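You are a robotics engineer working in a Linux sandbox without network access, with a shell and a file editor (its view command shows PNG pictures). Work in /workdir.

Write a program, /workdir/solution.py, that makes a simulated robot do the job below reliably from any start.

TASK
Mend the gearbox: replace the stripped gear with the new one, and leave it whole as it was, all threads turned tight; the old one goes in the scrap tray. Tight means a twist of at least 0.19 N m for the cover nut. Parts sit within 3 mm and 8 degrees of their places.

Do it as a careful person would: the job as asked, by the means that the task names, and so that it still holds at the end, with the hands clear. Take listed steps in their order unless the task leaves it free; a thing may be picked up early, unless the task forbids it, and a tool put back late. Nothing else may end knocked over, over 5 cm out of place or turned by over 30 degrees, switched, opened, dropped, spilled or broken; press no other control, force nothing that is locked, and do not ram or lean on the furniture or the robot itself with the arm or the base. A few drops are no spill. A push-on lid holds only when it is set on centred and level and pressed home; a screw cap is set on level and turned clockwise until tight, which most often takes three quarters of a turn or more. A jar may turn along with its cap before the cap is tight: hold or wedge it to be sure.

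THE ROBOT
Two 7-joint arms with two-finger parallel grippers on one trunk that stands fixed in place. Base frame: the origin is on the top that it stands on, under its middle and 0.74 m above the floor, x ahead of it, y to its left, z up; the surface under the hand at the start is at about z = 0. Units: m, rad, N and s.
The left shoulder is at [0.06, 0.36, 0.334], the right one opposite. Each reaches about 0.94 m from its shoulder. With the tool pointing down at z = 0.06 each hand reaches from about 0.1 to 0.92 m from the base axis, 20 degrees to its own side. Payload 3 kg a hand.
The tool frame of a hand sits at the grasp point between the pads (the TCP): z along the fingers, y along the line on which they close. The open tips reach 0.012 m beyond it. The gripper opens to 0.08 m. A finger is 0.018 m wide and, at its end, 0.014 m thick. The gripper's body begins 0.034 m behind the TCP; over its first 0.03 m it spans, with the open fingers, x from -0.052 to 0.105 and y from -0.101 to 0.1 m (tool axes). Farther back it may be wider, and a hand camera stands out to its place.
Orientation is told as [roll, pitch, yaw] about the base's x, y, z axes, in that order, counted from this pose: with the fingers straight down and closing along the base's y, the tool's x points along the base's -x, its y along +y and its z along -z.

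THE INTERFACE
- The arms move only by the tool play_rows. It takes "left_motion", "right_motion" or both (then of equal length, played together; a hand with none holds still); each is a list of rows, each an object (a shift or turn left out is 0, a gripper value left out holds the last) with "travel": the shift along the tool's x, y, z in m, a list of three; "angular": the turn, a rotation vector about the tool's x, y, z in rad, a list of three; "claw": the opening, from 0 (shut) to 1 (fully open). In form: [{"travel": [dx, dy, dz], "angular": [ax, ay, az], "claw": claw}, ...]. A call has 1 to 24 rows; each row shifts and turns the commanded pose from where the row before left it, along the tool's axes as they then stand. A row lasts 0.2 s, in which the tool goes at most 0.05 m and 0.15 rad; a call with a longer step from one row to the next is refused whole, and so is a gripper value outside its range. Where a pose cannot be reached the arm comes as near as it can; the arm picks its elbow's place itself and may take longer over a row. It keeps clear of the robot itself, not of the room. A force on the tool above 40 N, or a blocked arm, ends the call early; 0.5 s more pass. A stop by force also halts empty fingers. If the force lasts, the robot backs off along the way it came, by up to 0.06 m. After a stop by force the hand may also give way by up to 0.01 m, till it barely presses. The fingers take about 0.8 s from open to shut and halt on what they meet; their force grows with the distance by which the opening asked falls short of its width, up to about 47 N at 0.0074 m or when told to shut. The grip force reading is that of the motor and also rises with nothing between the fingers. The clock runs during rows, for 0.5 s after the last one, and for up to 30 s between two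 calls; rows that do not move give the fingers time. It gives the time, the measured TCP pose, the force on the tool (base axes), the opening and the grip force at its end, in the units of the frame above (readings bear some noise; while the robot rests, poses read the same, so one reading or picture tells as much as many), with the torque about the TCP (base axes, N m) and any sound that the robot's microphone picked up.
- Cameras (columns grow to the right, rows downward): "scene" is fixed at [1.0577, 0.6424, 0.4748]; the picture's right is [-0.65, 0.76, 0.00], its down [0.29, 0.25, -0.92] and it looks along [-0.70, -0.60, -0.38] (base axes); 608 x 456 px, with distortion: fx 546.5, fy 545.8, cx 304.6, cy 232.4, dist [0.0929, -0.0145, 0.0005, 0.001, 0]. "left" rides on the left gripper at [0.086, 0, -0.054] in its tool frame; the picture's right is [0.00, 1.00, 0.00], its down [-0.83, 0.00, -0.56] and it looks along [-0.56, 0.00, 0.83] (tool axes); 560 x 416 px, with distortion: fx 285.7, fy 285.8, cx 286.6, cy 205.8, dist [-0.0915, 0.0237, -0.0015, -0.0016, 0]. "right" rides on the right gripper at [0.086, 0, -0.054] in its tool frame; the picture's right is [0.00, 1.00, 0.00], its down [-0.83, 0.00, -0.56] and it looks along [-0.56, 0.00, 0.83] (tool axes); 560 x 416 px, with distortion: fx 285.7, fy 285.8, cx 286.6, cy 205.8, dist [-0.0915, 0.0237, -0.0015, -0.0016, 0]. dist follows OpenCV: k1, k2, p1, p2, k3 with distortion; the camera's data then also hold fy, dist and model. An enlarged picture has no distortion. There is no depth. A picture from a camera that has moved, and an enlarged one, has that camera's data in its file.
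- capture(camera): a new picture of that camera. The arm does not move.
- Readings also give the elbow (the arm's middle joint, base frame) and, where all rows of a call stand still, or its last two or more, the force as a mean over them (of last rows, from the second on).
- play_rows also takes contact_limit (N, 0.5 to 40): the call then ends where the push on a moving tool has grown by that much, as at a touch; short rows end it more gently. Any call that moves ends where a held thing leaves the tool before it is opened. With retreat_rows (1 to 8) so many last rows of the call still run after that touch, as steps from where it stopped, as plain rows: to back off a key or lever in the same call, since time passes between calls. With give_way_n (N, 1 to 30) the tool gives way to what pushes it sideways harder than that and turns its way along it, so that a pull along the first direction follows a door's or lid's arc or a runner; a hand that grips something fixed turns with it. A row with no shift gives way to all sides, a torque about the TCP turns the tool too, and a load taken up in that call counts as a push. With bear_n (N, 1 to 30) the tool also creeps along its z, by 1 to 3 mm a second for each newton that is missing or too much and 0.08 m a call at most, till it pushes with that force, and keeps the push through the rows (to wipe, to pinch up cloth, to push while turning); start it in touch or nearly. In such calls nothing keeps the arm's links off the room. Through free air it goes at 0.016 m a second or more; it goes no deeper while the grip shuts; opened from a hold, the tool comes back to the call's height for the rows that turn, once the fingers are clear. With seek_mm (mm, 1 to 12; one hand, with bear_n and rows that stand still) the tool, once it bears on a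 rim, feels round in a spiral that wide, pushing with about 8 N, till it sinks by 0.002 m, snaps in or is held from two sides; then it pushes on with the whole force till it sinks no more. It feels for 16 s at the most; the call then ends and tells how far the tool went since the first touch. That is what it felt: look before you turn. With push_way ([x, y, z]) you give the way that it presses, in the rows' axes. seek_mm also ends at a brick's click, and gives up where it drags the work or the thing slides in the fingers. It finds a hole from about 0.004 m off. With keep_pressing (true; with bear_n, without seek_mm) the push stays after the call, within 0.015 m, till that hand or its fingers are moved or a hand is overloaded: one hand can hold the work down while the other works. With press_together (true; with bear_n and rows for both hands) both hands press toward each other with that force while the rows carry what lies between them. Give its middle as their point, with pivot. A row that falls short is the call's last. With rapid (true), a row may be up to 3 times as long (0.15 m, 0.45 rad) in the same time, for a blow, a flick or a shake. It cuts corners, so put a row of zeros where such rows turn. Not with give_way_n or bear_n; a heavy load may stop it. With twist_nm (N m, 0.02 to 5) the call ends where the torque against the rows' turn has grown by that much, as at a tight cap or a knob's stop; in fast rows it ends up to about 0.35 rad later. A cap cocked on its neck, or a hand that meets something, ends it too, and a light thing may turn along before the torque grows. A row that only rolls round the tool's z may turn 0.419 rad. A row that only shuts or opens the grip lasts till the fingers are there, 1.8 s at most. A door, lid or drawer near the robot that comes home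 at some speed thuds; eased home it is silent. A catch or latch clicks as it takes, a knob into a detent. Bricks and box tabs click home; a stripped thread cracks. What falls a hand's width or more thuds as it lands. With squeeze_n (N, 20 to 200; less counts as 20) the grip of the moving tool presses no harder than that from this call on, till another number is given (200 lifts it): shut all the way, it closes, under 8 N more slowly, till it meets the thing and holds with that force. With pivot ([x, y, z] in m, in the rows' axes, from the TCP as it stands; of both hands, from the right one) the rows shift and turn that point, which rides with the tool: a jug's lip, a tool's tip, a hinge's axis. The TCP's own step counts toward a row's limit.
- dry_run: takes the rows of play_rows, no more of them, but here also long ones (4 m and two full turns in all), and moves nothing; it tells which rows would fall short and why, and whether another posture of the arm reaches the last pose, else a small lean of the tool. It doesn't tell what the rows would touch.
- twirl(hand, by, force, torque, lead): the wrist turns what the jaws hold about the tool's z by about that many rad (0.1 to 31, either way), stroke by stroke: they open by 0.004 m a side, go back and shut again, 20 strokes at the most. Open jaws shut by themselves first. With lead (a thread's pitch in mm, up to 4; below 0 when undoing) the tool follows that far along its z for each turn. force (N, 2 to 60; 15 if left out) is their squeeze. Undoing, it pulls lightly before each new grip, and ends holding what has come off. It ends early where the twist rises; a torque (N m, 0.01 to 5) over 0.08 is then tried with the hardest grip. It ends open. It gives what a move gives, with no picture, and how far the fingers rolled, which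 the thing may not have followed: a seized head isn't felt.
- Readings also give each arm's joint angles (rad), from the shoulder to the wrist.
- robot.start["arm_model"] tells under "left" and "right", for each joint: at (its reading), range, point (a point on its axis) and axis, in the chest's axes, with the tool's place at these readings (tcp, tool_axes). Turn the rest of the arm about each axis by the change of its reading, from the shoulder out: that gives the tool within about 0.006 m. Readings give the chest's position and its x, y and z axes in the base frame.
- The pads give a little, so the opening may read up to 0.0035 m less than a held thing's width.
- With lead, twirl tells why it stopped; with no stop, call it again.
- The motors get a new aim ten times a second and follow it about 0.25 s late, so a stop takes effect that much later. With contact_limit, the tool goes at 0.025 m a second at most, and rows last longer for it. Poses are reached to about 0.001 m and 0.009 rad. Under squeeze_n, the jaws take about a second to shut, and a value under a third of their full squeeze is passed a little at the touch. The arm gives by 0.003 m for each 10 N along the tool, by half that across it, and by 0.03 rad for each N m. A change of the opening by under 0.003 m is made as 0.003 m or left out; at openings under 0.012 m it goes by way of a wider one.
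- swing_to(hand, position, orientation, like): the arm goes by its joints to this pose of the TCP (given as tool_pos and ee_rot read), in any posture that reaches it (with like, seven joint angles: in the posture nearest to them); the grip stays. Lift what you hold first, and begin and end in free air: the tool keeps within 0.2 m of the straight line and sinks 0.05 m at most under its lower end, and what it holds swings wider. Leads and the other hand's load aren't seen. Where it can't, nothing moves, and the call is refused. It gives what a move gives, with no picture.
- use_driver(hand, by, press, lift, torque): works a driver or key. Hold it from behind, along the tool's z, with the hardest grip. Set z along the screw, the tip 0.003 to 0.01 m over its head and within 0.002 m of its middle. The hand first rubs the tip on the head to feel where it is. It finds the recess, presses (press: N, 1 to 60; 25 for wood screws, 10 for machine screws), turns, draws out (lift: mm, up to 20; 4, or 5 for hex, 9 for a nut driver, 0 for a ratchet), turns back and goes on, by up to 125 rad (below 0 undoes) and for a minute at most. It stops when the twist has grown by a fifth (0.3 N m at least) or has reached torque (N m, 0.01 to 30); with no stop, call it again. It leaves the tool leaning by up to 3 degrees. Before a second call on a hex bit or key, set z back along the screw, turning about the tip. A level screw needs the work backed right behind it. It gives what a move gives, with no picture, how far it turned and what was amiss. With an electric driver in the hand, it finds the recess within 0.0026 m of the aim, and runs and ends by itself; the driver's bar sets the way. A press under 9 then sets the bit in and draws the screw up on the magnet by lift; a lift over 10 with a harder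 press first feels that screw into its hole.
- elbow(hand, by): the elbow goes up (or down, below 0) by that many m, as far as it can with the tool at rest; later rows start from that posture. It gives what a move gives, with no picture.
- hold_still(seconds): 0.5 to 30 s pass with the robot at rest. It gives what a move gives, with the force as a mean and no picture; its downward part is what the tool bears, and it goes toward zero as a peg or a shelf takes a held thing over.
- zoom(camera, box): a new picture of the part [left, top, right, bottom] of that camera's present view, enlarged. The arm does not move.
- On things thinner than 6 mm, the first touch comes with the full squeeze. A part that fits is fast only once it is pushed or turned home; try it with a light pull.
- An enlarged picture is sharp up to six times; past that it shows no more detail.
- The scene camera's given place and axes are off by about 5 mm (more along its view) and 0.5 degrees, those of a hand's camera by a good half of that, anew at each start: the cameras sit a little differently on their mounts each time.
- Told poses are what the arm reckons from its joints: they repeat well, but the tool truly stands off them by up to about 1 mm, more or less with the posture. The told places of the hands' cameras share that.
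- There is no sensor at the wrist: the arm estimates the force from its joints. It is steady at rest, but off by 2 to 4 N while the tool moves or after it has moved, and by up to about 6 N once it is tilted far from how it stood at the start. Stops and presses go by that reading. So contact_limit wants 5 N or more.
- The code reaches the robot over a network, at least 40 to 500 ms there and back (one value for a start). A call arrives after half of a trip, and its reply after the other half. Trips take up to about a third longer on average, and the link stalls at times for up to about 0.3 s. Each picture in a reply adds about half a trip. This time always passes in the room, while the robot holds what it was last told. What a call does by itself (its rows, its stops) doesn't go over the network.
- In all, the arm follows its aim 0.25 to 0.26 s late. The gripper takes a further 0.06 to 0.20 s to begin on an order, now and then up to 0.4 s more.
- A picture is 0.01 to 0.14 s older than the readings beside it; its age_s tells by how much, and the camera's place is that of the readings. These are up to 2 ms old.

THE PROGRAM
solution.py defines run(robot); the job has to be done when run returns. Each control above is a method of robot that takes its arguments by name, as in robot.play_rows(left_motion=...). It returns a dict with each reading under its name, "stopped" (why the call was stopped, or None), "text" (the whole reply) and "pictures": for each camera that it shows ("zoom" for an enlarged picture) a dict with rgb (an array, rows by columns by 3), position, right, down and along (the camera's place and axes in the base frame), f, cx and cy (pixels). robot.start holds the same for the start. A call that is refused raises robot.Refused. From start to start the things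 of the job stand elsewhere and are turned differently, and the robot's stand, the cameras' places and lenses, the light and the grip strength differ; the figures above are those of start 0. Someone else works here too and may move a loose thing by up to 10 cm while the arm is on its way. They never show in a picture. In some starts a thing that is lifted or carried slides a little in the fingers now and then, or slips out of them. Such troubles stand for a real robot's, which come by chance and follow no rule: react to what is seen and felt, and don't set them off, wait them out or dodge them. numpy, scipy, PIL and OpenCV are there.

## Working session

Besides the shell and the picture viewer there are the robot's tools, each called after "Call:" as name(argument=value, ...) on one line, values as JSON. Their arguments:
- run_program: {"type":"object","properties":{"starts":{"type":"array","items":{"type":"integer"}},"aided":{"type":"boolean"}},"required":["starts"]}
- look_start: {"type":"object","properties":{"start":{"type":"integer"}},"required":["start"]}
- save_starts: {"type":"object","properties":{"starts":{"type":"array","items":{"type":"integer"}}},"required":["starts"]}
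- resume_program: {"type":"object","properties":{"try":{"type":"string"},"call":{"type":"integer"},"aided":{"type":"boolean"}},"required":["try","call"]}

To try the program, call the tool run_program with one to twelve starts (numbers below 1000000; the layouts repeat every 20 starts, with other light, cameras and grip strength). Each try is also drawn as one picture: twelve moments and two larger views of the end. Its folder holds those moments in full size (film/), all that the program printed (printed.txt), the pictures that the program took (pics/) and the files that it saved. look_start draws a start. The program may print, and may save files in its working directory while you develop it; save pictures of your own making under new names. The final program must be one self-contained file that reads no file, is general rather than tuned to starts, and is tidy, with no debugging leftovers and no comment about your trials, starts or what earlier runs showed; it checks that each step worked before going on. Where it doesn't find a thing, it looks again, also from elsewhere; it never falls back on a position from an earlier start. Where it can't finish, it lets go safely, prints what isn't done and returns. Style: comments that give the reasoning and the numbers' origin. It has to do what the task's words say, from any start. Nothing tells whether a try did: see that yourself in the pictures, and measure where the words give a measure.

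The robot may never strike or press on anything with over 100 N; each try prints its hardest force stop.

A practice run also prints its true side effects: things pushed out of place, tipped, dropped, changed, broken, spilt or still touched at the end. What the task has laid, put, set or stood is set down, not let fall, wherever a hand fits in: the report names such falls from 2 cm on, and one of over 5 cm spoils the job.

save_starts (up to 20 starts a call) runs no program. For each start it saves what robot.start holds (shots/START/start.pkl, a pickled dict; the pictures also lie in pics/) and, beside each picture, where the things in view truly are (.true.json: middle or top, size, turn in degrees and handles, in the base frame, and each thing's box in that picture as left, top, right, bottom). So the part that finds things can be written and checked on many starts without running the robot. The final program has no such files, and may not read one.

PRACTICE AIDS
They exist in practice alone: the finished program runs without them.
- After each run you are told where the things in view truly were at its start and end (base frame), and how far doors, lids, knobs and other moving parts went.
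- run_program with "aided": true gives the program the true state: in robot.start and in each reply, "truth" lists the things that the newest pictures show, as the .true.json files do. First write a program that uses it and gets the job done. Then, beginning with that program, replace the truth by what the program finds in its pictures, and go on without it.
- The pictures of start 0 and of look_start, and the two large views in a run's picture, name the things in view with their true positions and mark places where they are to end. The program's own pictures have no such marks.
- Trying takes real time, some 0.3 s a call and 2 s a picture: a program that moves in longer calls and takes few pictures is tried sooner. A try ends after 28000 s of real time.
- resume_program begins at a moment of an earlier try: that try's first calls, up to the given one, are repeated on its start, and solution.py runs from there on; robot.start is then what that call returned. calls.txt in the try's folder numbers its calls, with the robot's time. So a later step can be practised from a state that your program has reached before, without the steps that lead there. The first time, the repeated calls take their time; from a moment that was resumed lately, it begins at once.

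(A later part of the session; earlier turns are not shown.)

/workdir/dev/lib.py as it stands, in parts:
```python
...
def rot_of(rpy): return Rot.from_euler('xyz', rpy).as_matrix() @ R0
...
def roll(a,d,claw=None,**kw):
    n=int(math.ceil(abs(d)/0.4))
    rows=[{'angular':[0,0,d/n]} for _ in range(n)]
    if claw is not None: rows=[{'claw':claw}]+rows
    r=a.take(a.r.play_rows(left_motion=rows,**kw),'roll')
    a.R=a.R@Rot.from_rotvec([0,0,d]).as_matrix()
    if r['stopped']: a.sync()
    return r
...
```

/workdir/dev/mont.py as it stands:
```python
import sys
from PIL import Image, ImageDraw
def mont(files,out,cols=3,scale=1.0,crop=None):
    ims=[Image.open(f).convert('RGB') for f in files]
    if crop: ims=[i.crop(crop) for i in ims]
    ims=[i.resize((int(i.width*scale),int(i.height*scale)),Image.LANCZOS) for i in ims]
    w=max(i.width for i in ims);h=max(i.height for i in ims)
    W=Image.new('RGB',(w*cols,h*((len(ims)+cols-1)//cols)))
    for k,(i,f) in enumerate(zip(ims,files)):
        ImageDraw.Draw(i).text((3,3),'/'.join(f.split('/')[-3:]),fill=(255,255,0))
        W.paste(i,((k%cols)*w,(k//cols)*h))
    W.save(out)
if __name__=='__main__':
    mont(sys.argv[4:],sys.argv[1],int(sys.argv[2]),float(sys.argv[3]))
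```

View /workdir/pics/b.png

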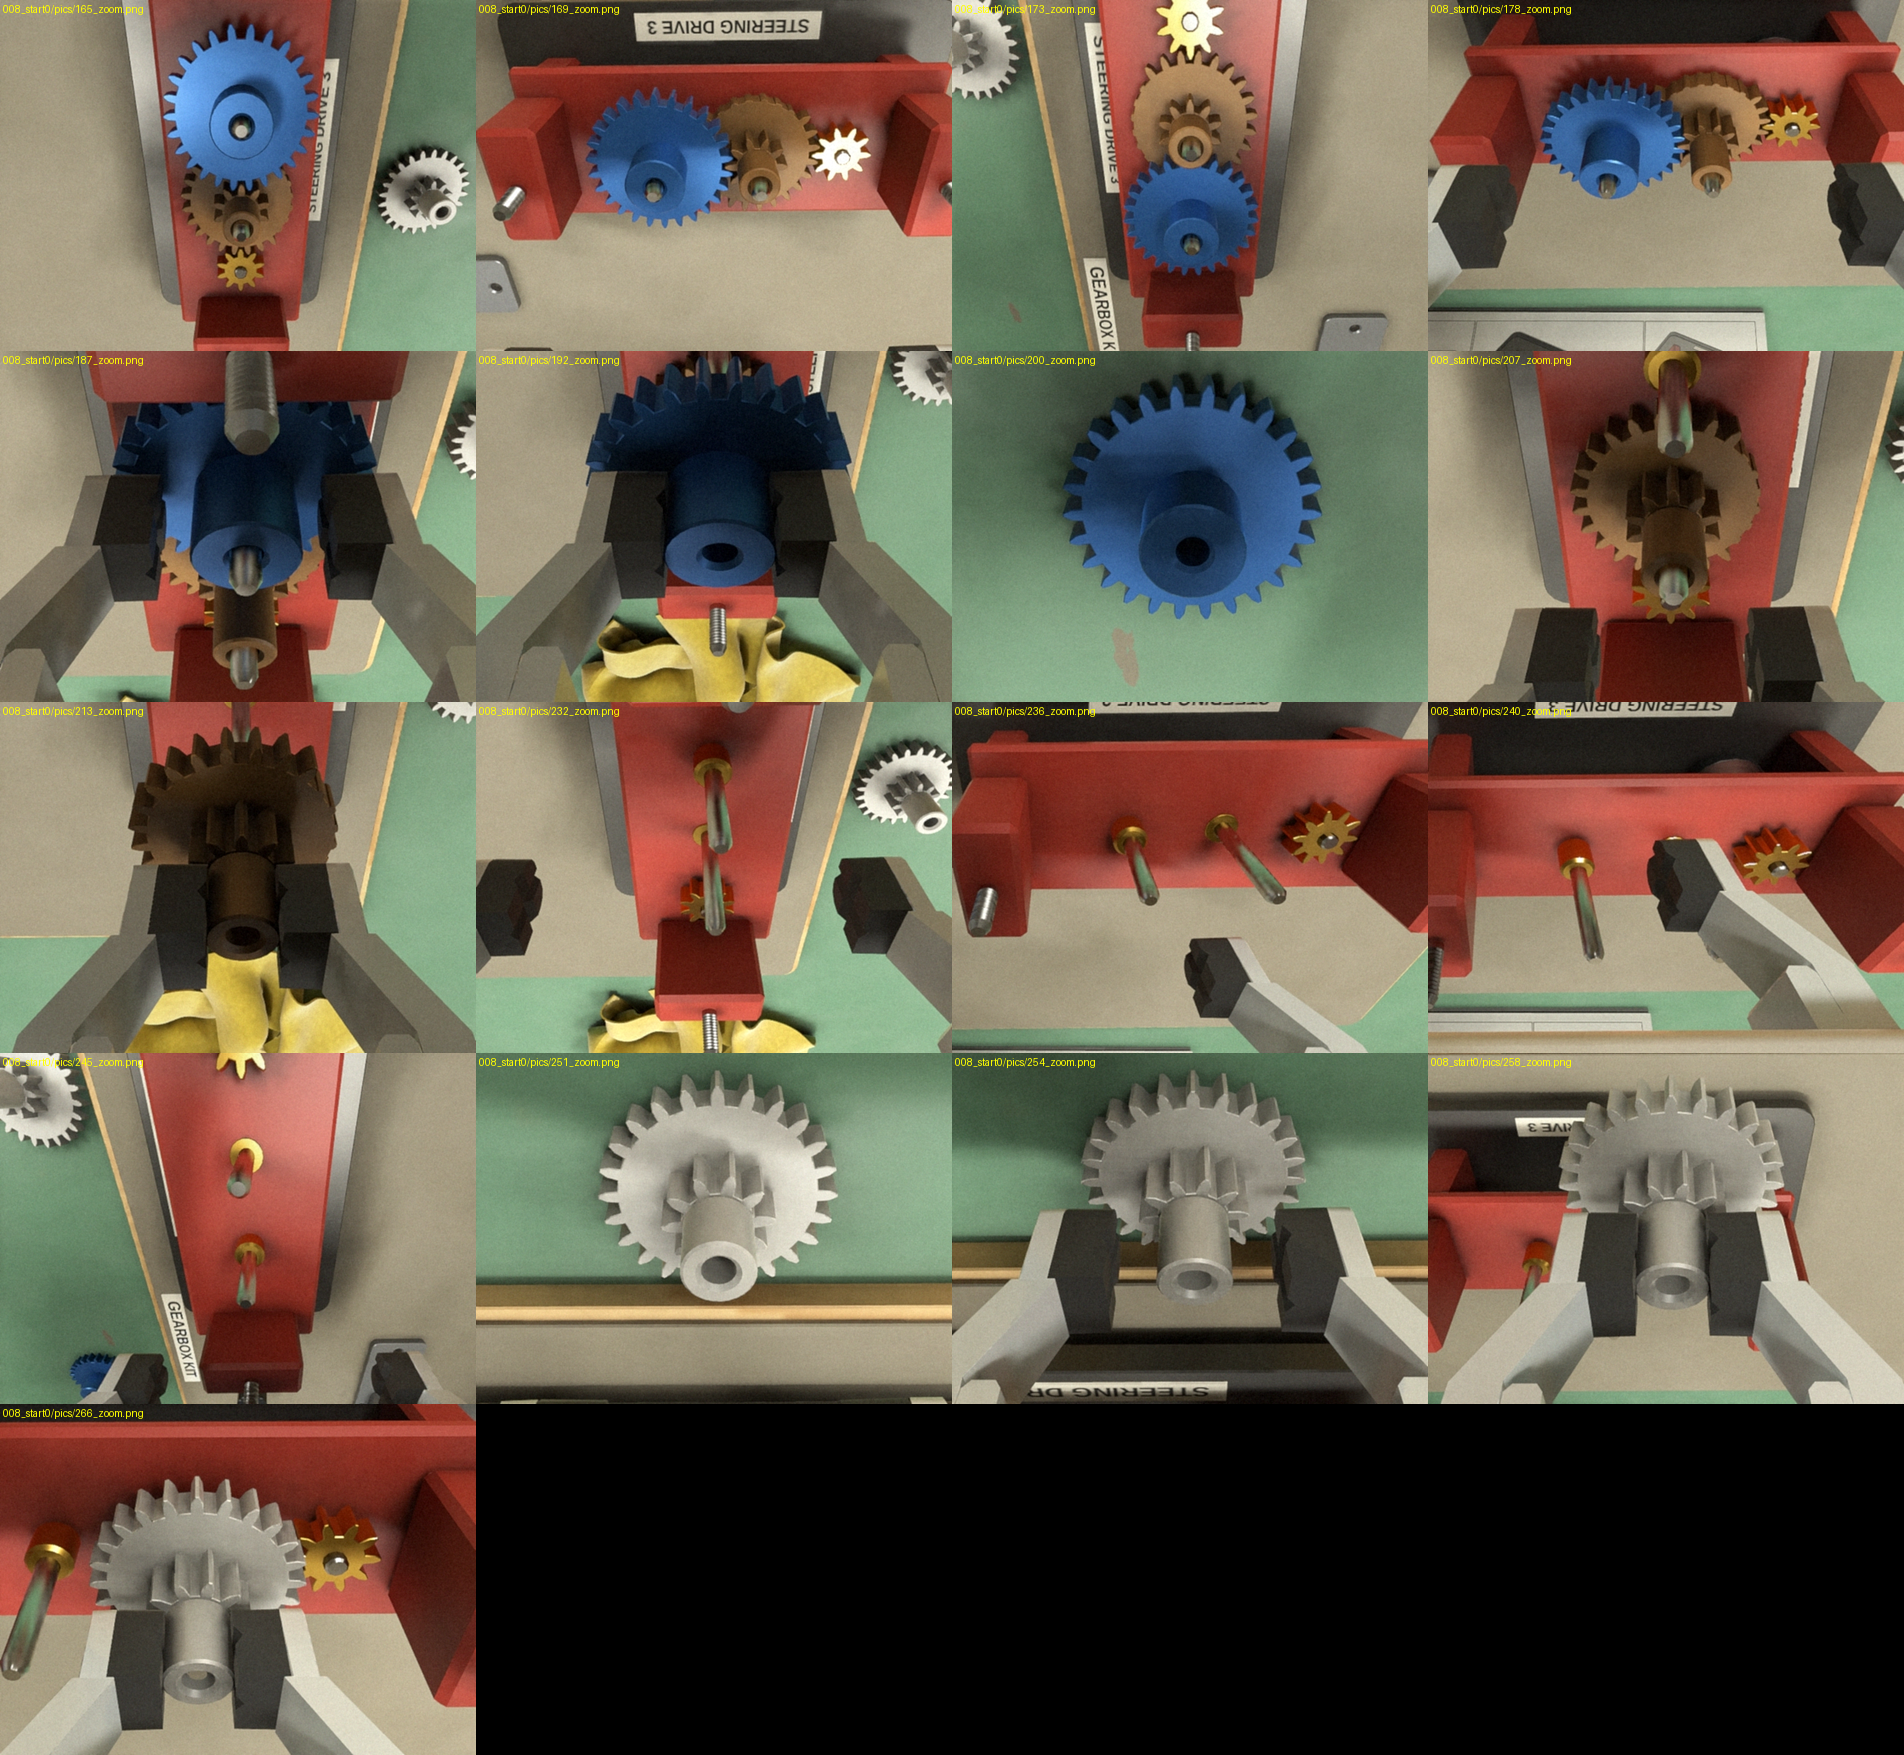

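```bash
cd /workdir; cat runs/008_start0/pics/165_zoom.json; echo; ls runs/008_start0/pics | grep -c true; python3 - <<'E'
import pickle,json,numpy as np,sys
sys.path.insert(0,'dev')
from lib import *
np.set_printoptions(precision=4,suppress=True,linewidth=200)
for s in range(0,20,2):
    d=pickle.load(open(f'shots/{s}/start.pkl','rb'))
    for c in ['left']:
        p=d['pictures'][c]; R=rot_of(d[c+'_ee_rot']); 
        print(s,c,R.T@(p['position']-d[c+'_tool_pos']),R.T@p['right'],R.T@p['along'],p['f'],p['fy'],p['cx'],p['cy'],p['dist'])
E
python3 dev/mont.py pics/b.png 5 0.7 shots/{1,2,3,4,5,6,8,9,12,13,14,15,17,18,19}/pics/000_left.png
```

```text
{"position": [0.5352, 0.1124, 0.2236], "right": [0.0012, 1.0, -0.0008], "down": [0.8268, -0.0006, 0.5625], "along": [0.5625, -0.0013, -0.8268], "f": 467.2, "cx": 278.7, "cy": 335.2, "age_s": 0.03}
0
0 left [ 0.0856 -0.001  -0.0539] [0.0004 1.     0.001 ] [-0.5626 -0.0005  0.8267] 285.7 285.8 286.6 205.8 [-0.0915  0.0237 -0.0015 -0.0016  0.    ]
2 left [ 0.087   0.0006 -0.0537] [-0.      1.     -0.0007] [-0.5619  0.0005  0.8271] 285.7 285.8 286.6 205.8 [-0.0915  0.0237 -0.0015 -0.0016  0.    ]
4 left [ 0.0865 -0.0006 -0.0538] [ 0.      1.     -0.0017] [-0.5611  0.0013  0.8278] 285.7 285.8 286.6 205.8 [-0.0915  0.0237 -0.0015 -0.0016  0.    ]
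6 left [ 0.0867 -0.0006 -0.0539] [0.0004 1.     0.0013] [-0.5608 -0.0008  0.828 ] 285.7 285.8 286.6 205.8 [-0.0915  0.0237 -0.0015 -0.0016  0.    ]
8 left [ 0.0865 -0.0006 -0.0537] [0.0009 1.     0.0002] [-0.5611  0.0004  0.8277] 285.7 285.8 286.6 205.8 [-0.0915  0.0237 -0.0015 -0.0016  0.    ]
10 left [ 0.085   0.     -0.0535] [-0.0003  1.      0.0004] [-0.5616 -0.0005  0.8273] 285.7 285.8 286.6 205.8 [-0.0915  0.0237 -0.0015 -0.0016  0.    ]
12 left [ 0.0869 -0.0004 -0.054 ] [-0.0006  1.      0.0016] [-0.562  -0.0016  0.8271] 285.7 285.8 286.6 205.8 [-0.0915  0.0237 -0.0015 -0.0016  0.    ]
14 left [ 0.0857  0.0012 -0.0535] [ 0.0007  1.     -0.0013] [-0.562   0.0015  0.8272] 285.7 285.8 286.6 205.8 [-0.0915  0.0237 -0.0015 -0.0016  0.    ]
16 left [ 0.0858  0.0009 -0.0535] [0.0028 1.     0.0025] [-0.5629 -0.0004  0.8266] 285.7 285.8 286.6 205.8 [-0.0915  0.0237 -0.0015 -0.0016  0.    ]
18 left [ 0.0871  0.0005 -0.054 ] [ 0.0007  1.     -0.0008] [-0.5628  0.001   0.8266] 285.7 285.8 286.6 205.8 [-0.0915  0.0237 -0.0015 -0.0016  0.    ]
```

View /workdir/pics/b.png

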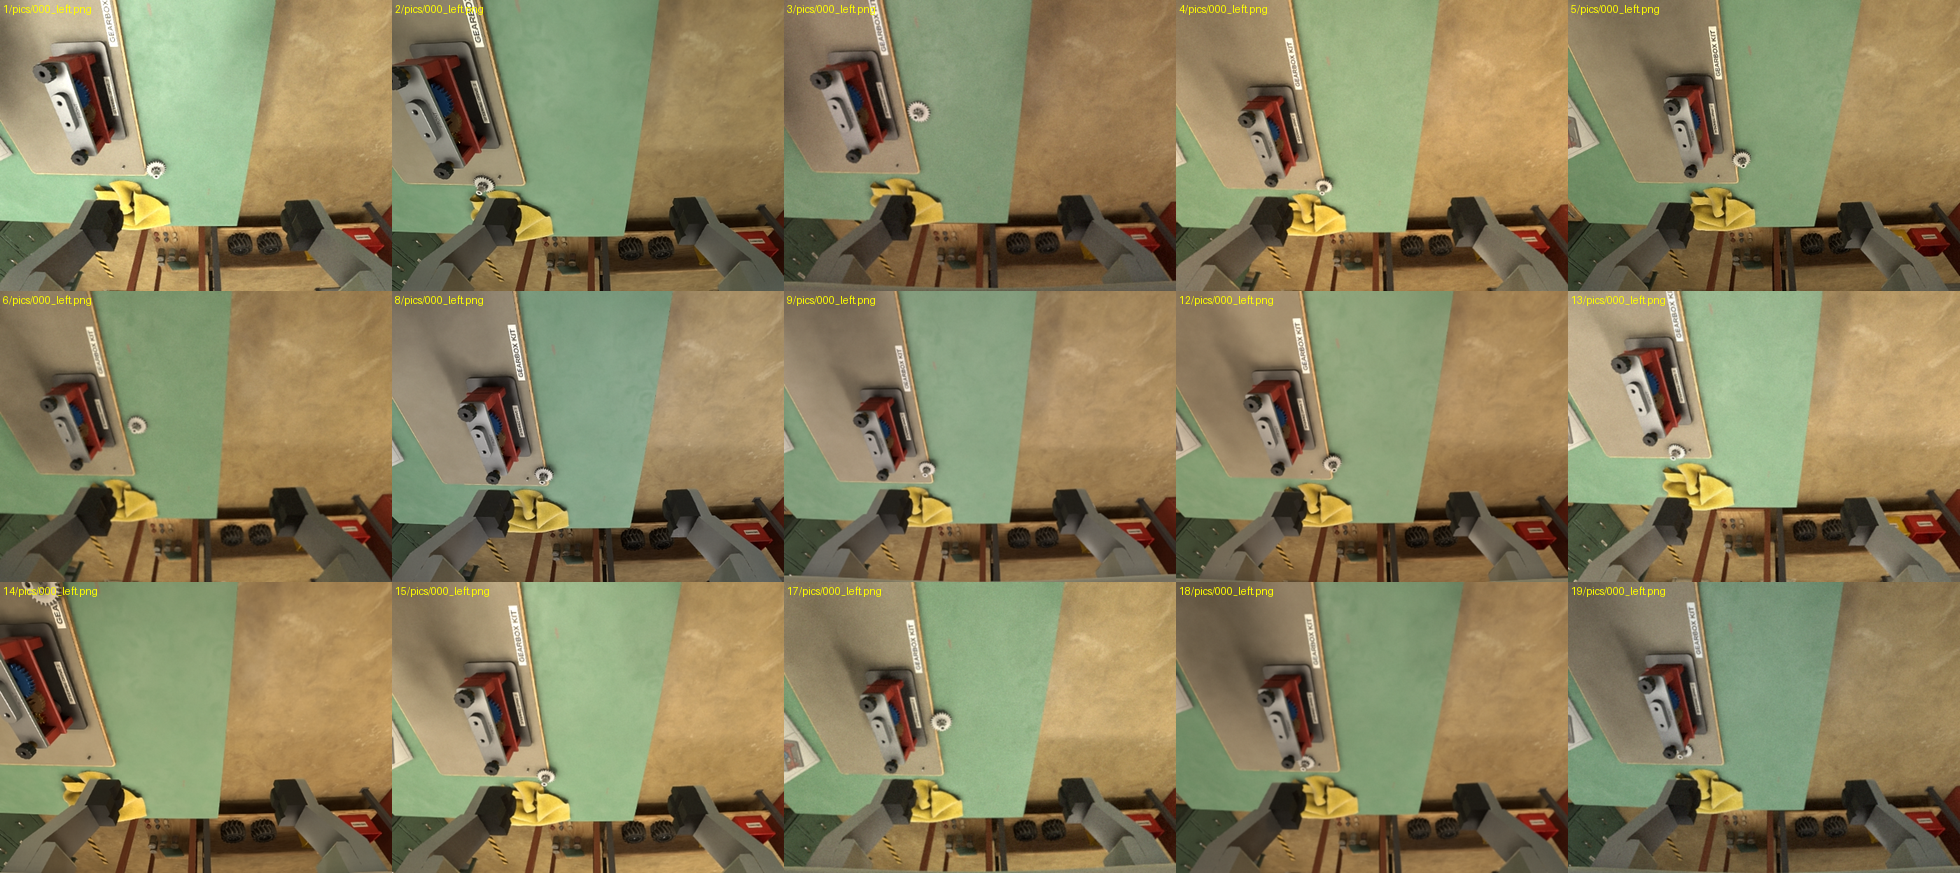

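```bash
cd /workdir; python3 - <<'E'
import json,numpy as np,sys,glob
sys.path.insert(0,'dev')
from lib import *
np.set_printoptions(precision=4,suppress=True,linewidth=200)
L=open('runs/008_start0/printed.txt').read().split('\n')
poses=[]
for i,l in enumerate(L):
    if l.startswith('zoom'):
        j=i-1
        while not L[j].startswith(('go','settle','grip')): j-=1
        w=L[j].split(); poses.append((np.array(w[2:5],float),np.array(w[6:9],float),l))
fs=[f for f in sorted(glob.glob('runs/008_start0/pics/*zoom.json')) if int(f.split('/')[-1][:3])>160]
for (p,r,l),f in zip(poses,fs):
    c=json.load(open(f)); R=rot_of(r)
    print(f[-13:],p,r,R.T@(np.array(c['position'])-p),R.T@c['right'],R.T@c['along'])
E
```

```text
165_zoom.json [0.6207 0.1134 0.1702] [ 0.     0.    -0.002] [ 0.0855 -0.0012 -0.0534] [0.0008 1.     0.0008] [-0.5625 -0.0002  0.8268]
169_zoom.json [0.5856 0.0999 0.1706] [-0.001  0.    -1.576] [ 0.0851  0.0007 -0.0536] [0.0014 1.     0.0007] [-0.5624  0.0003  0.8268]
173_zoom.json [0.5603 0.1135 0.1701] [0.   0.   3.14] [ 0.0869  0.0012 -0.0536] [ 0.0007  1.     -0.0007] [-0.5613  0.0009  0.8276]
178_zoom.json [0.5855 0.1498 0.1355] [ 0.002 -0.002 -1.573] [ 0.0851  0.0004 -0.0536] [ 0.0022  1.     -0.0005] [-0.563   0.0016  0.8264]
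187_zoom.json [0.5628 0.1133 0.0929] [0.003 0.003 0.005] [ 0.0854 -0.0008 -0.0537] [0.0002 1.     0.0008] [-0.5625 -0.0006  0.8268]
192_zoom.json [0.5626 0.1134 0.1395] [0.003 0.003 0.005] [ 0.0857 -0.0011 -0.0534] [0.0001 1.     0.0011] [-0.5625 -0.0009  0.8268]
200_zoom.json [0.4206 0.2603 0.0796] [0.002 0.    0.003] [ 0.0857 -0.001  -0.0537] [0.0003 1.     0.0022] [-0.5622 -0.0017  0.8269]
207_zoom.json [0.5997 0.1136 0.1207] [0.004 0.001 0.005] [ 0.0855 -0.0012 -0.0534] [0.0013 1.     0.0012] [-0.5628 -0.0002  0.8265]
213_zoom.json [0.5999 0.1132 0.1508] [0.004 0.001 0.005] [ 0.0856 -0.0012 -0.0535] [0.001  1.     0.0014] [-0.5626 -0.0005  0.8267]
232_zoom.json [0.5733 0.1053 0.1121] [ 0.    -0.002 -0.004] [ 0.0855 -0.0011 -0.0538] [0.0013 1.     0.0006] [-0.5633  0.0003  0.8262]
236_zoom.json [0.5385 0.092  0.1125] [ 0.002 -0.002 -1.573] [ 0.0852  0.0005 -0.0536] [ 0.0006  1.     -0.0001] [-0.5622  0.0004  0.8269]
240_zoom.json [0.5383 0.1416 0.0975] [ 0.002 -0.002 -1.573] [ 0.085   0.0008 -0.0538] [0.0007 1.     0.0004] [-0.5622  0.0001  0.8269]
245_zoom.json [0.5331 0.106  0.1115] [ 0.005 -0.002  3.14 ] [ 0.0868  0.001  -0.0539] [ 0.0001  1.     -0.0007] [-0.5625  0.0007  0.8268]
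251_zoom.json [0.6212 0.2214 0.0805] [-0.004  0.002 -1.569] [ 0.0844  0.0007 -0.0538] [ 0.0011  1.     -0.0029] [-0.5624  0.003   0.8269]
254_zoom.json [0.6211 0.2211 0.0325] [-0.002  0.003 -1.568] [ 0.0851  0.0007 -0.0536] [ 0.0008  1.     -0.0021] [-0.5629  0.0022  0.8265]
258_zoom.json [0.6211 0.2206 0.1501] [-0.002  0.003 -1.568] [ 0.0854  0.0005 -0.0537] [ 0.0007  1.     -0.0017] [-0.5631  0.0018  0.8264]
266_zoom.json [0.5999 0.113  0.1011] [-0.002  0.003 -1.567] [ 0.0853  0.0006 -0.0536] [-0.0002  1.     -0.0019] [-0.5631  0.0015  0.8264]
```

```bash
cd /workdir; mkdir -p src; cat > src/10_geom.py <<'E'
import math

import cv2
import numpy as np
from scipy.spatial.transform import Rotation

MM = 0.001
UP = np.array([0.0, 0.0, 1.0])
TOOL_DOWN = np.diag([-1.0, 1.0, -1.0])      # the tool's axes at roll = pitch = yaw = 0


# --------------------------------------------------------------------------------------
# Poses: 4 x 4 matrices, in metres
# --------------------------------------------------------------------------------------

def pose(p=(0, 0, 0), R=None):
    T = np.eye(4)
    T[:3, 3] = p
    if R is not None:
        T[:3, :3] = R
    return T


def spin(vector):
    return Rotation.from_rotvec(vector).as_matrix()


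def about_z(angle):
    return spin([0, 0, angle])


def turn_vector(R):
    return Rotation.from_matrix(R).as_rotvec()


def inverse(T):
    return pose(-T[:3, :3].T @ T[:3, 3], T[:3, :3].T)


def carry(T, points):
    return np.asarray(points, float) @ T[:3, :3].T + T[:3, 3]


def shifted(T, by):
    return pose(T[:3, 3] + by, T[:3, :3])


def unit(v):
    return v / np.maximum(np.linalg.norm(v, axis=-1, keepdims=True), 1e-12)


def wrap(angle, period=2 * math.pi):
    return (angle + period / 2) % period - period / 2


def heading(T):
    return math.atan2(T[1, 0], T[0, 0])


def lean(T):
    """Angle between a part's axis and the vertical."""
    return math.acos(min(1.0, max(-1.0, T[2, 2])))


def shortest_turn(a, b):
    """The least rotation that takes the direction a to b."""
    axis = np.cross(a, b)
    if np.linalg.norm(axis) < 1e-9 and a @ b < 0:
        return spin(math.pi * unit(np.cross(a, [0.6, 0.8, 0.0])))
    return spin(unit(axis) * math.atan2(np.linalg.norm(axis), a @ b))


E
cat > src/20_shapes.py <<'E'
# --------------------------------------------------------------------------------------
# Shapes: every part is a stack of upright prisms. Sizes are in mm.
# --------------------------------------------------------------------------------------

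def circle(r, x=0.0, y=0.0):
    a = np.linspace(0, 2 * math.pi, 48, endpoint=False)
    return np.c_[x + r * np.cos(a), y + r * np.sin(a)]


def slab(length, width, corner, x=0.0, y=0.0):
    """Outline of a rectangle with rounded corners."""
    points = []
    for k, (sx, sy) in enumerate([(1, 1), (-1, 1), (-1, -1), (1, -1)]):
        a = (k + np.linspace(0, 1, 9)) * math.pi / 2
        points.append(np.c_[x + sx * (length / 2 - corner) + corner * np.cos(a),
                            y + sy * (width / 2 - corner) + corner * np.sin(a)])
    return np.vstack(points)


def cog(teeth, profile):
    """Outline of a toothed wheel, one tooth along x. profile: (radius, half width), root to tip."""
    flank = [(r, math.asin(half / r)) for r, half in profile]
    tooth = [(r, -a) for r, a in flank] + flank[::-1]
    return np.array([(r * math.cos(a + 2 * math.pi * k / teeth), r * math.sin(a + 2 * math.pi * k / teeth))
                     for k in range(teeth) for r, a in tooth])


def along_outline(outline, spacing):
    """Evenly spaced points on a closed outline, and its direction at each."""
    sides = np.roll(outline, -1, axis=0) - outline
    lengths = np.linalg.norm(sides, axis=1)
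    ends = np.cumsum(lengths)
    count = max(8, round(ends[-1] / spacing))
    s = (np.arange(count) + 0.5) * ends[-1] / count
    k = np.searchsorted(ends, s)
    way = unit(sides[k])
    return outline[k] + way * (s - ends[k] + lengths[k])[:, None], way


class Prism:
    """An outline drawn up from z0 to z1. rims: which of its rims ('t'op, 'b'ottom) and
    'u'pright flanks show as clean edges; holes: (outline, z) of openings in its faces."""
    CELL = 0.25 * MM

    def __init__(self, outline, z0, z1, spacing=2.0, rims="tbu", holes=()):
        self.outline, self.z0, self.z1 = outline * MM, z0 * MM, z1 * MM
        self.flanks = "u" in rims
        self.low, self.high = self.outline.min(0) - MM, self.outline.max(0) + MM
        self.filled = np.zeros(np.ceil((self.high - self.low) / self.CELL).astype(int)[::-1] + 1, np.uint8)
        cv2.fillPoly(self.filled, [np.round((self.outline - self.low) / self.CELL).astype(np.int32)], 1)
        # An edge point is tested for being hidden from a spot 0.5 mm outside the solid.
        edges = [np.zeros((0, 9))]
        loops = [(outline, z1, 1, 1)] * ("t" in rims) + [(outline, z0, -1, 1)] * ("b" in rims)
        loops += [(hole, z, 1 if z > z0 else -1, 0) for hole, z in holes]
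        for loop, z, face, outer in loops:
            p, way = along_outline(loop, spacing if outer else min(spacing, 1.0))
            p, way = np.c_[p, np.full(len(p), z)], np.c_[way, np.zeros(len(p))]
            clear = np.cross(way, UP) * 0.5 * outer + UP * (0.3 if outer and face < 0 else 0.3 * face)
            edges.append(np.c_[p * MM, way, (p + clear) * MM])
        self.edges = np.vstack(edges)
        self.heights = np.linspace(z0, z1, max(2, round((z1 - z0) / spacing)) + 2)[1:-1] * MM

    def edges_from(self, eye):
        """Rows of point, direction and test spot; the flanks' contours depend on the eye."""
        if not self.flanks:
            return self.edges
        sides = np.roll(self.outline, -1, axis=0) - self.outline
        outward = unit(np.c_[sides[:, 1], -sides[:, 0]])
        facing = ((eye[:2] - self.outline) * outward).sum(1) > 0
        before = np.roll(outward, 1, axis=0)
        convex = before[:, 0] * outward[:, 1] - before[:, 1] * outward[:, 0] > 0
        k = np.nonzero((facing != np.roll(facing, 1)) & convex)[0]
        p = np.c_[np.repeat(self.outline[k], len(self.heights), 0), np.tile(self.heights, len(k))]
        out = np.c_[np.repeat(unit(outward + before)[k], len(self.heights), 0), np.zeros(len(p))]
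        return np.vstack([self.edges, np.c_[p, np.tile(UP, (len(p), 1)), p + out * 0.5 * MM]])

    def hides(self, spots, eye):
        """Which of the sight lines from the spots to the eye pass through the prism."""
        ray = eye - spots
        ray[np.abs(ray) < 1e-9] = 1e-9
        a, b = (np.r_[self.low, self.z0] - spots) / ray, (np.r_[self.high, self.z1] - spots) / ray
        enter, leave = np.maximum(np.minimum(a, b).max(1), 0), np.minimum(np.maximum(a, b).min(1), 1)
        hidden = np.zeros(len(spots), bool)
        k = np.nonzero(enter < leave)[0]
        t = enter[k, None] + (leave - enter)[k, None] * np.linspace(0.02, 0.98, 14)
        cells = np.round((spots[k, None, :2] + t[..., None] * ray[k, None, :2] - self.low) / self.CELL).astype(int)
        hidden[k] = self.filled[cells[..., 1], cells[..., 0]].any(1)
        return hidden


class Body:
    """A shape (a list of prisms) at a pose."""

    def __init__(self, shape, T):
        self.shape, self.T = shape, T

    def hides(self, spots, eye):
        back = inverse(self.T)
        spots, eye = carry(back, spots), carry(back, eye)
        return np.any([prism.hides(spots, eye) for prism in self.shape], axis=0)


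E
cat > src/40_vision.py <<'E'
# --------------------------------------------------------------------------------------
# Seeing: the edges of a shape are drawn onto the edges in the pictures
# --------------------------------------------------------------------------------------

# The hand camera in the tool frame as the maker gives it (columns: right, down, along).
MOUNT = pose([0.086, 0, -0.054], np.array([[0, 1, 0], [-0.8269, 0, -0.5623], [-0.5623, 0, 0.8269]]).T)


class View:
    """A picture freed of distortion. T is the camera's pose in the base frame."""

    def __init__(self, picture):
        self.T = pose(picture["position"], Rotation.from_matrix(
            np.array([picture["right"], picture["down"], picture["along"]]).T).as_matrix())
        self.f = np.array([picture["f"], picture.get("fy", picture["f"])])
        self.centre = np.array([picture["cx"], picture["cy"]])
        self.rgb = np.ascontiguousarray(picture["rgb"])
        self.size = np.array(self.rgb.shape[1::-1])
        valid = (self.rgb.max(2) > 0).astype(np.uint8) * 255      # an enlargement may have a black margin
        valid = cv2.morphologyEx(valid, cv2.MORPH_CLOSE, np.ones((1, 151), np.uint8)) \
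            & cv2.morphologyEx(valid, cv2.MORPH_CLOSE, np.ones((151, 1), np.uint8))
        if picture.get("dist") is not None:
            K = np.array([[self.f[0], 0, self.centre[0]], [0, self.f[1], self.centre[1]], [0, 0, 1]])
            maps = cv2.initUndistortRectifyMap(K, np.array(picture["dist"], float), None, K,
                                               tuple(self.size), cv2.CV_32FC1)
            self.rgb, valid = cv2.remap(self.rgb, *maps, cv2.INTER_CUBIC), cv2.remap(valid, *maps, cv2.INTER_LINEAR)
        self.valid = cv2.erode(valid, np.ones((7, 7), np.uint8), borderValue=0) == 255
        # The square root evens out the contrast between lit parts and those in the hand's shadow.
        self.tone = cv2.GaussianBlur(np.sqrt(self.rgb.astype(np.float32) + 6), (0, 0), 0.9)
        self.masks = []                                            # bodies that only hide things
        self.tool = None
        self._grain = None

    def pixel(self, points):
        q = carry(inverse(self.T), points)
        return q[..., :2] / np.maximum(q[..., 2:], 1e-3) * self.f + self.centre

    def inside(self, px):
        k = np.round(np.clip(px, 0, self.size - 1)).astype(int)
        return self.valid[k[..., 1], k[..., 0]]

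    def scale(self, point):
        """Pixels to the metre at a point."""
        return self.f[0] / max(carry(inverse(self.T), point)[2], 0.02)

    def ground(self, px, z):
        """Where the sight lines of these pixels meet the height z."""
        px = np.asarray(px, float)
        ray = np.concatenate([(px - self.centre) / self.f, np.ones(px.shape[:-1] + (1,))], -1) @ self.T[:3, :3].T
        return self.T[:3, 3] + ray * ((z - self.T[2, 3]) / np.minimum(ray[..., 2:], -1e-6))

    def shows(self, points, bodies=()):
        points = np.atleast_2d(points)
        seen = self.inside(self.pixel(points)) & (carry(inverse(self.T), points)[:, 2] > 0.02)
        for body in [*bodies, *self.masks]:
            k = np.nonzero(seen)[0]
            seen[k] = ~body.hides(points[k], self.T[:3, 3])
        return seen

    def edges(self, body, others=()):
        """The edge points of a body that this view can see, and their directions (base frame)."""
        eye = carry(inverse(body.T), self.T[:3, 3])
        rows = np.vstack([prism.edges_from(eye) for prism in body.shape])
        rows = rows[self.shows(carry(body.T, rows[:, 6:]), [body, *others])]
        return carry(body.T, rows[:, :3]), rows[:, 3:6] @ body.T[:3, :3].T

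    def across(self, points, ways):
        """Pixels of edge points, and the directions across the edges there."""
        px = self.pixel(points)
        way = unit(self.pixel(points + ways * 1e-4) - px)
        return px, np.c_[-way[:, 1], way[:, 0]]

    def nearest_edges(self, px, normals, reach):
        """For each pixel: how far along its normal the likeliest edge lies, and how clear that is (0 to 1)."""
        steps = np.arange(-math.ceil(reach) - 2, math.ceil(reach) + 2.1, 0.5)
        line = px[:, None] + steps[:, None] * normals[:, None]
        side = np.c_[normals[:, 1], -normals[:, 0]][:, None]
        a, b, c = (cv2.remap(self.tone, (line + k * side).astype(np.float32), None, cv2.INTER_LINEAR,
                             borderMode=cv2.BORDER_REPLICATE) for k in (-1, 0, 1))
        profile = (a + b + c) / 3
        slope = np.linalg.norm(profile[:, 2:] - profile[:, :-2], axis=2)
        slant = np.linalg.norm(c - a, axis=2)[:, 1:-1] / 2          # an edge that runs another way
        left, middle, right = slope[:, :-2], slope[:, 1:-1], slope[:, 2:]
        steps = steps[2:-2]
        # Grain alone gives slopes of about 0.1 in these units.
        clear = middle ** 2 / (middle ** 2 + 0.25 ** 2) * (middle > 1.3 * slant[:, 1:-1])
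        merit = clear * middle ** 0.3 * np.exp(-(steps / reach) ** 2) * ((middle >= left) & (middle > right))
        k, rows = merit.argmax(1), np.arange(len(px))
        l, m, r = left[rows, k], middle[rows, k], right[rows, k]
        offset = steps[k] + 0.25 * np.clip((r - l) / np.maximum(2 * m - l - r, 1e-6), -1, 1)
        return offset, clear[rows, k] * (merit[rows, k] > 0)


FREE = np.eye(6)                    # shifts along x, y, z, then turns about them
FLAT = FREE[:, [0, 1, 5]]           # a thing that stands on a level surface
LEVEL = FREE[:, [0, 1, 2, 5]]


def pixel_rates(view, points, normals):
    """Pixels along each normal for a metre's shift of its point (base axes)."""
    q = carry(inverse(view.T), points)
    n = normals * view.f
    return np.c_[n, -(n * q[:, :2]).sum(1) / q[:, 2]] / q[:, 2:] @ view.T[:3, :3].T


def twisted(T, step):
    return pose(T[:3, 3] + step[:3], spin(step[3:]) @ T[:3, :3])


def edge_gaps(view, points, ways, reach):
    """Gaps (px) between drawn and seen edges, with weights that drop the strays. reach is in m."""
    px, normals = view.across(points, ways)
    reach = min(max(reach * view.scale(points.mean(0)), 1.5), 30)
    gap, clear = view.nearest_edges(px, normals, reach)
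    return gap, clear / (1 + (gap / (0.45 * reach)) ** 2) ** 2, pixel_rates(view, points, normals)


def agreement(view, points, ways):
    """Per edge point: whether the picture has an edge within 0.35 mm (1 px at least), from 0 to 1."""
    px, normals = view.across(points, ways)
    near = max(0.35 * MM * view.scale(points.mean(0)), 1.0)
    gap, clear = view.nearest_edges(px, normals, 2 * near)
    return clear * np.exp(-0.5 * (gap / near) ** 2)


def match(views, body, others=()):
    """The share of the body's visible edges that the pictures bear out."""
    found = [agreement(v, *e) for v in views if len((e := v.edges(body, others))[0])]
    found = np.concatenate(found + [[]])
    return float(found.sum() / max(len(found), 40))


def fit(views, body, freedom=FREE, reach=2 * MM, others=()):
    """Moves the body, within its freedom, till its edges lie on those in the views.
    The search narrows from reach to half a millimetre. Returns the match."""
    for width in np.geomspace(reach, 0.5 * MM, 4):
        seen = [(v, carry(inverse(body.T), p), w @ body.T[:3, :3])
                for v in views for p, w in [v.edges(body, others)] if len(p) > 8]
        for _ in range(3 if seen else 0):
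            # A weak pull towards no change (1 px for 3 mm or 0.1 rad) tames what the edges leave open.
            H, g = np.diag([1 / (3 * MM)] * 3 + [10] * 3) ** 2, np.zeros(6)
            for view, own, ways in seen:
                points = carry(body.T, own)
                gap, weight, rate = edge_gaps(view, points, ways @ body.T[:3, :3].T, width)
                J = np.c_[rate, np.cross(points - body.T[:3, 3], rate)]
                H, g = H + J.T @ (J * weight[:, None]), g + J.T @ (gap * weight)
            body.T = twisted(body.T, freedom @ np.linalg.solve(freedom.T @ H @ freedom, freedom.T @ g))
    return match(views, body, others)


E
cat > dev/vis.py <<'E'
import json, glob, os, sys
for f in ['10_geom','20_shapes','30_parts','40_vision','45_find']:
    p=f'/workdir/src/{f}.py'
    if os.path.exists(p): exec(compile(open(p).read(),p,'exec'))
np.set_printoptions(precision=4,suppress=True,linewidth=200)
def load(path,off=(0.0007,-0.001,-0.0004),mount=None):
    d=json.load(open(path+'.json')); d['rgb']=cv2.imread(path+'.png')[:,:,::-1]
    v=View(d); v.name=path
    v.tool=shifted(v.T@inverse(MOUNT),-np.array(off))
    if 'scene' not in path: v.T=v.tool@(MOUNT if mount is None else mount)
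    return v
def overlay(v,bodies,s=2,others=()):
    im=cv2.resize(v.rgb[:,:,::-1],None,fx=s,fy=s,interpolation=cv2.INTER_CUBIC).copy()
    for b in bodies:
        p,w=v.edges(b,[o for o in [*bodies,*others] if o is not b])
        if not len(p): continue
        a=agreement(v,p,w)
        for (x,y),q in zip((v.pixel(p)+0.5)*s-0.5,a): cv2.circle(im,(int(x*16),int(y*16)),18,(0,255,0) if q>0.4 else (255,0,255),-1,cv2.LINE_AA,4)
    cv2.putText(im,v.name[-26:],(3,12),0,0.4,(0,255,255))
    return im
def sheet(ims,cols,out='/workdir/pics/b.png'):
    h=max(i.shape[0] for i in ims);w=max(i.shape[1] for i in ims)
    W=np.zeros((h*((len(ims)+cols-1)//cols),w*cols,3),np.uint8)
    for k,i in enumerate(ims): W[(k//cols)*h:(k//cols)*h+i.shape[0],(k%cols)*w:(k%cols)*w+i.shape[1]]=i
    cv2.imwrite(out,W)
E
cat > dev/g1.py <<'E'
exec(open('/workdir/dev/vis.py').read())
D=dict(bl=200,bw=100,bc=10,bz=6,dl=176,dw=60,dz0=44,dz1=48,pl=20,pw=44,px=74,pz=85,ll=16,lw=44,lx=74)
def frame(D):
    g=type('o',(),D)
    s=[Prism(slab(g.bl,g.bw,g.bc),0,g.bz,3),Prism(slab(g.dl,g.dw,1),g.dz0,g.dz1,3)]
    for k in (-1,1):
        s+=[Prism(slab(g.pl,g.pw,1,k*g.px),g.dz1,g.pz,3),Prism(slab(g.ll,g.lw,1,k*g.lx),g.bz,g.dz0,3,'bu'),Prism(circle(3,k*74),g.pz,99,1.5,'u')]
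    s+=[Prism(circle(3,9),g.dz1,91,1.5,'u'),Prism(circle(3,-27),g.dz1,91,1.5,'u')]
    return s
if __name__=='__main__':
    P='/workdir/runs/008_start0/pics/'
    fs=sorted(f[:-4] for f in glob.glob(P+'*_left.png') if int(f.split('/')[-1][:3])>160); print([f[-8:] for f in fs])
    vs=[load(f) for f in fs[:4]]+[load(P+'236_zoom'),load(P+'240_zoom')]
    b=Body(frame(D),pose([0.59,0.1137,0.011]))
    sheet([overlay(v,[b],1.2) for v in vs],3)
E
python3 dev/g1.py
```

```text
['166_left', '170_left', '174_left', '179_left', '222_left', '227_left', '233_left', '237_left', '241_left', '246_left', '263_left']
```

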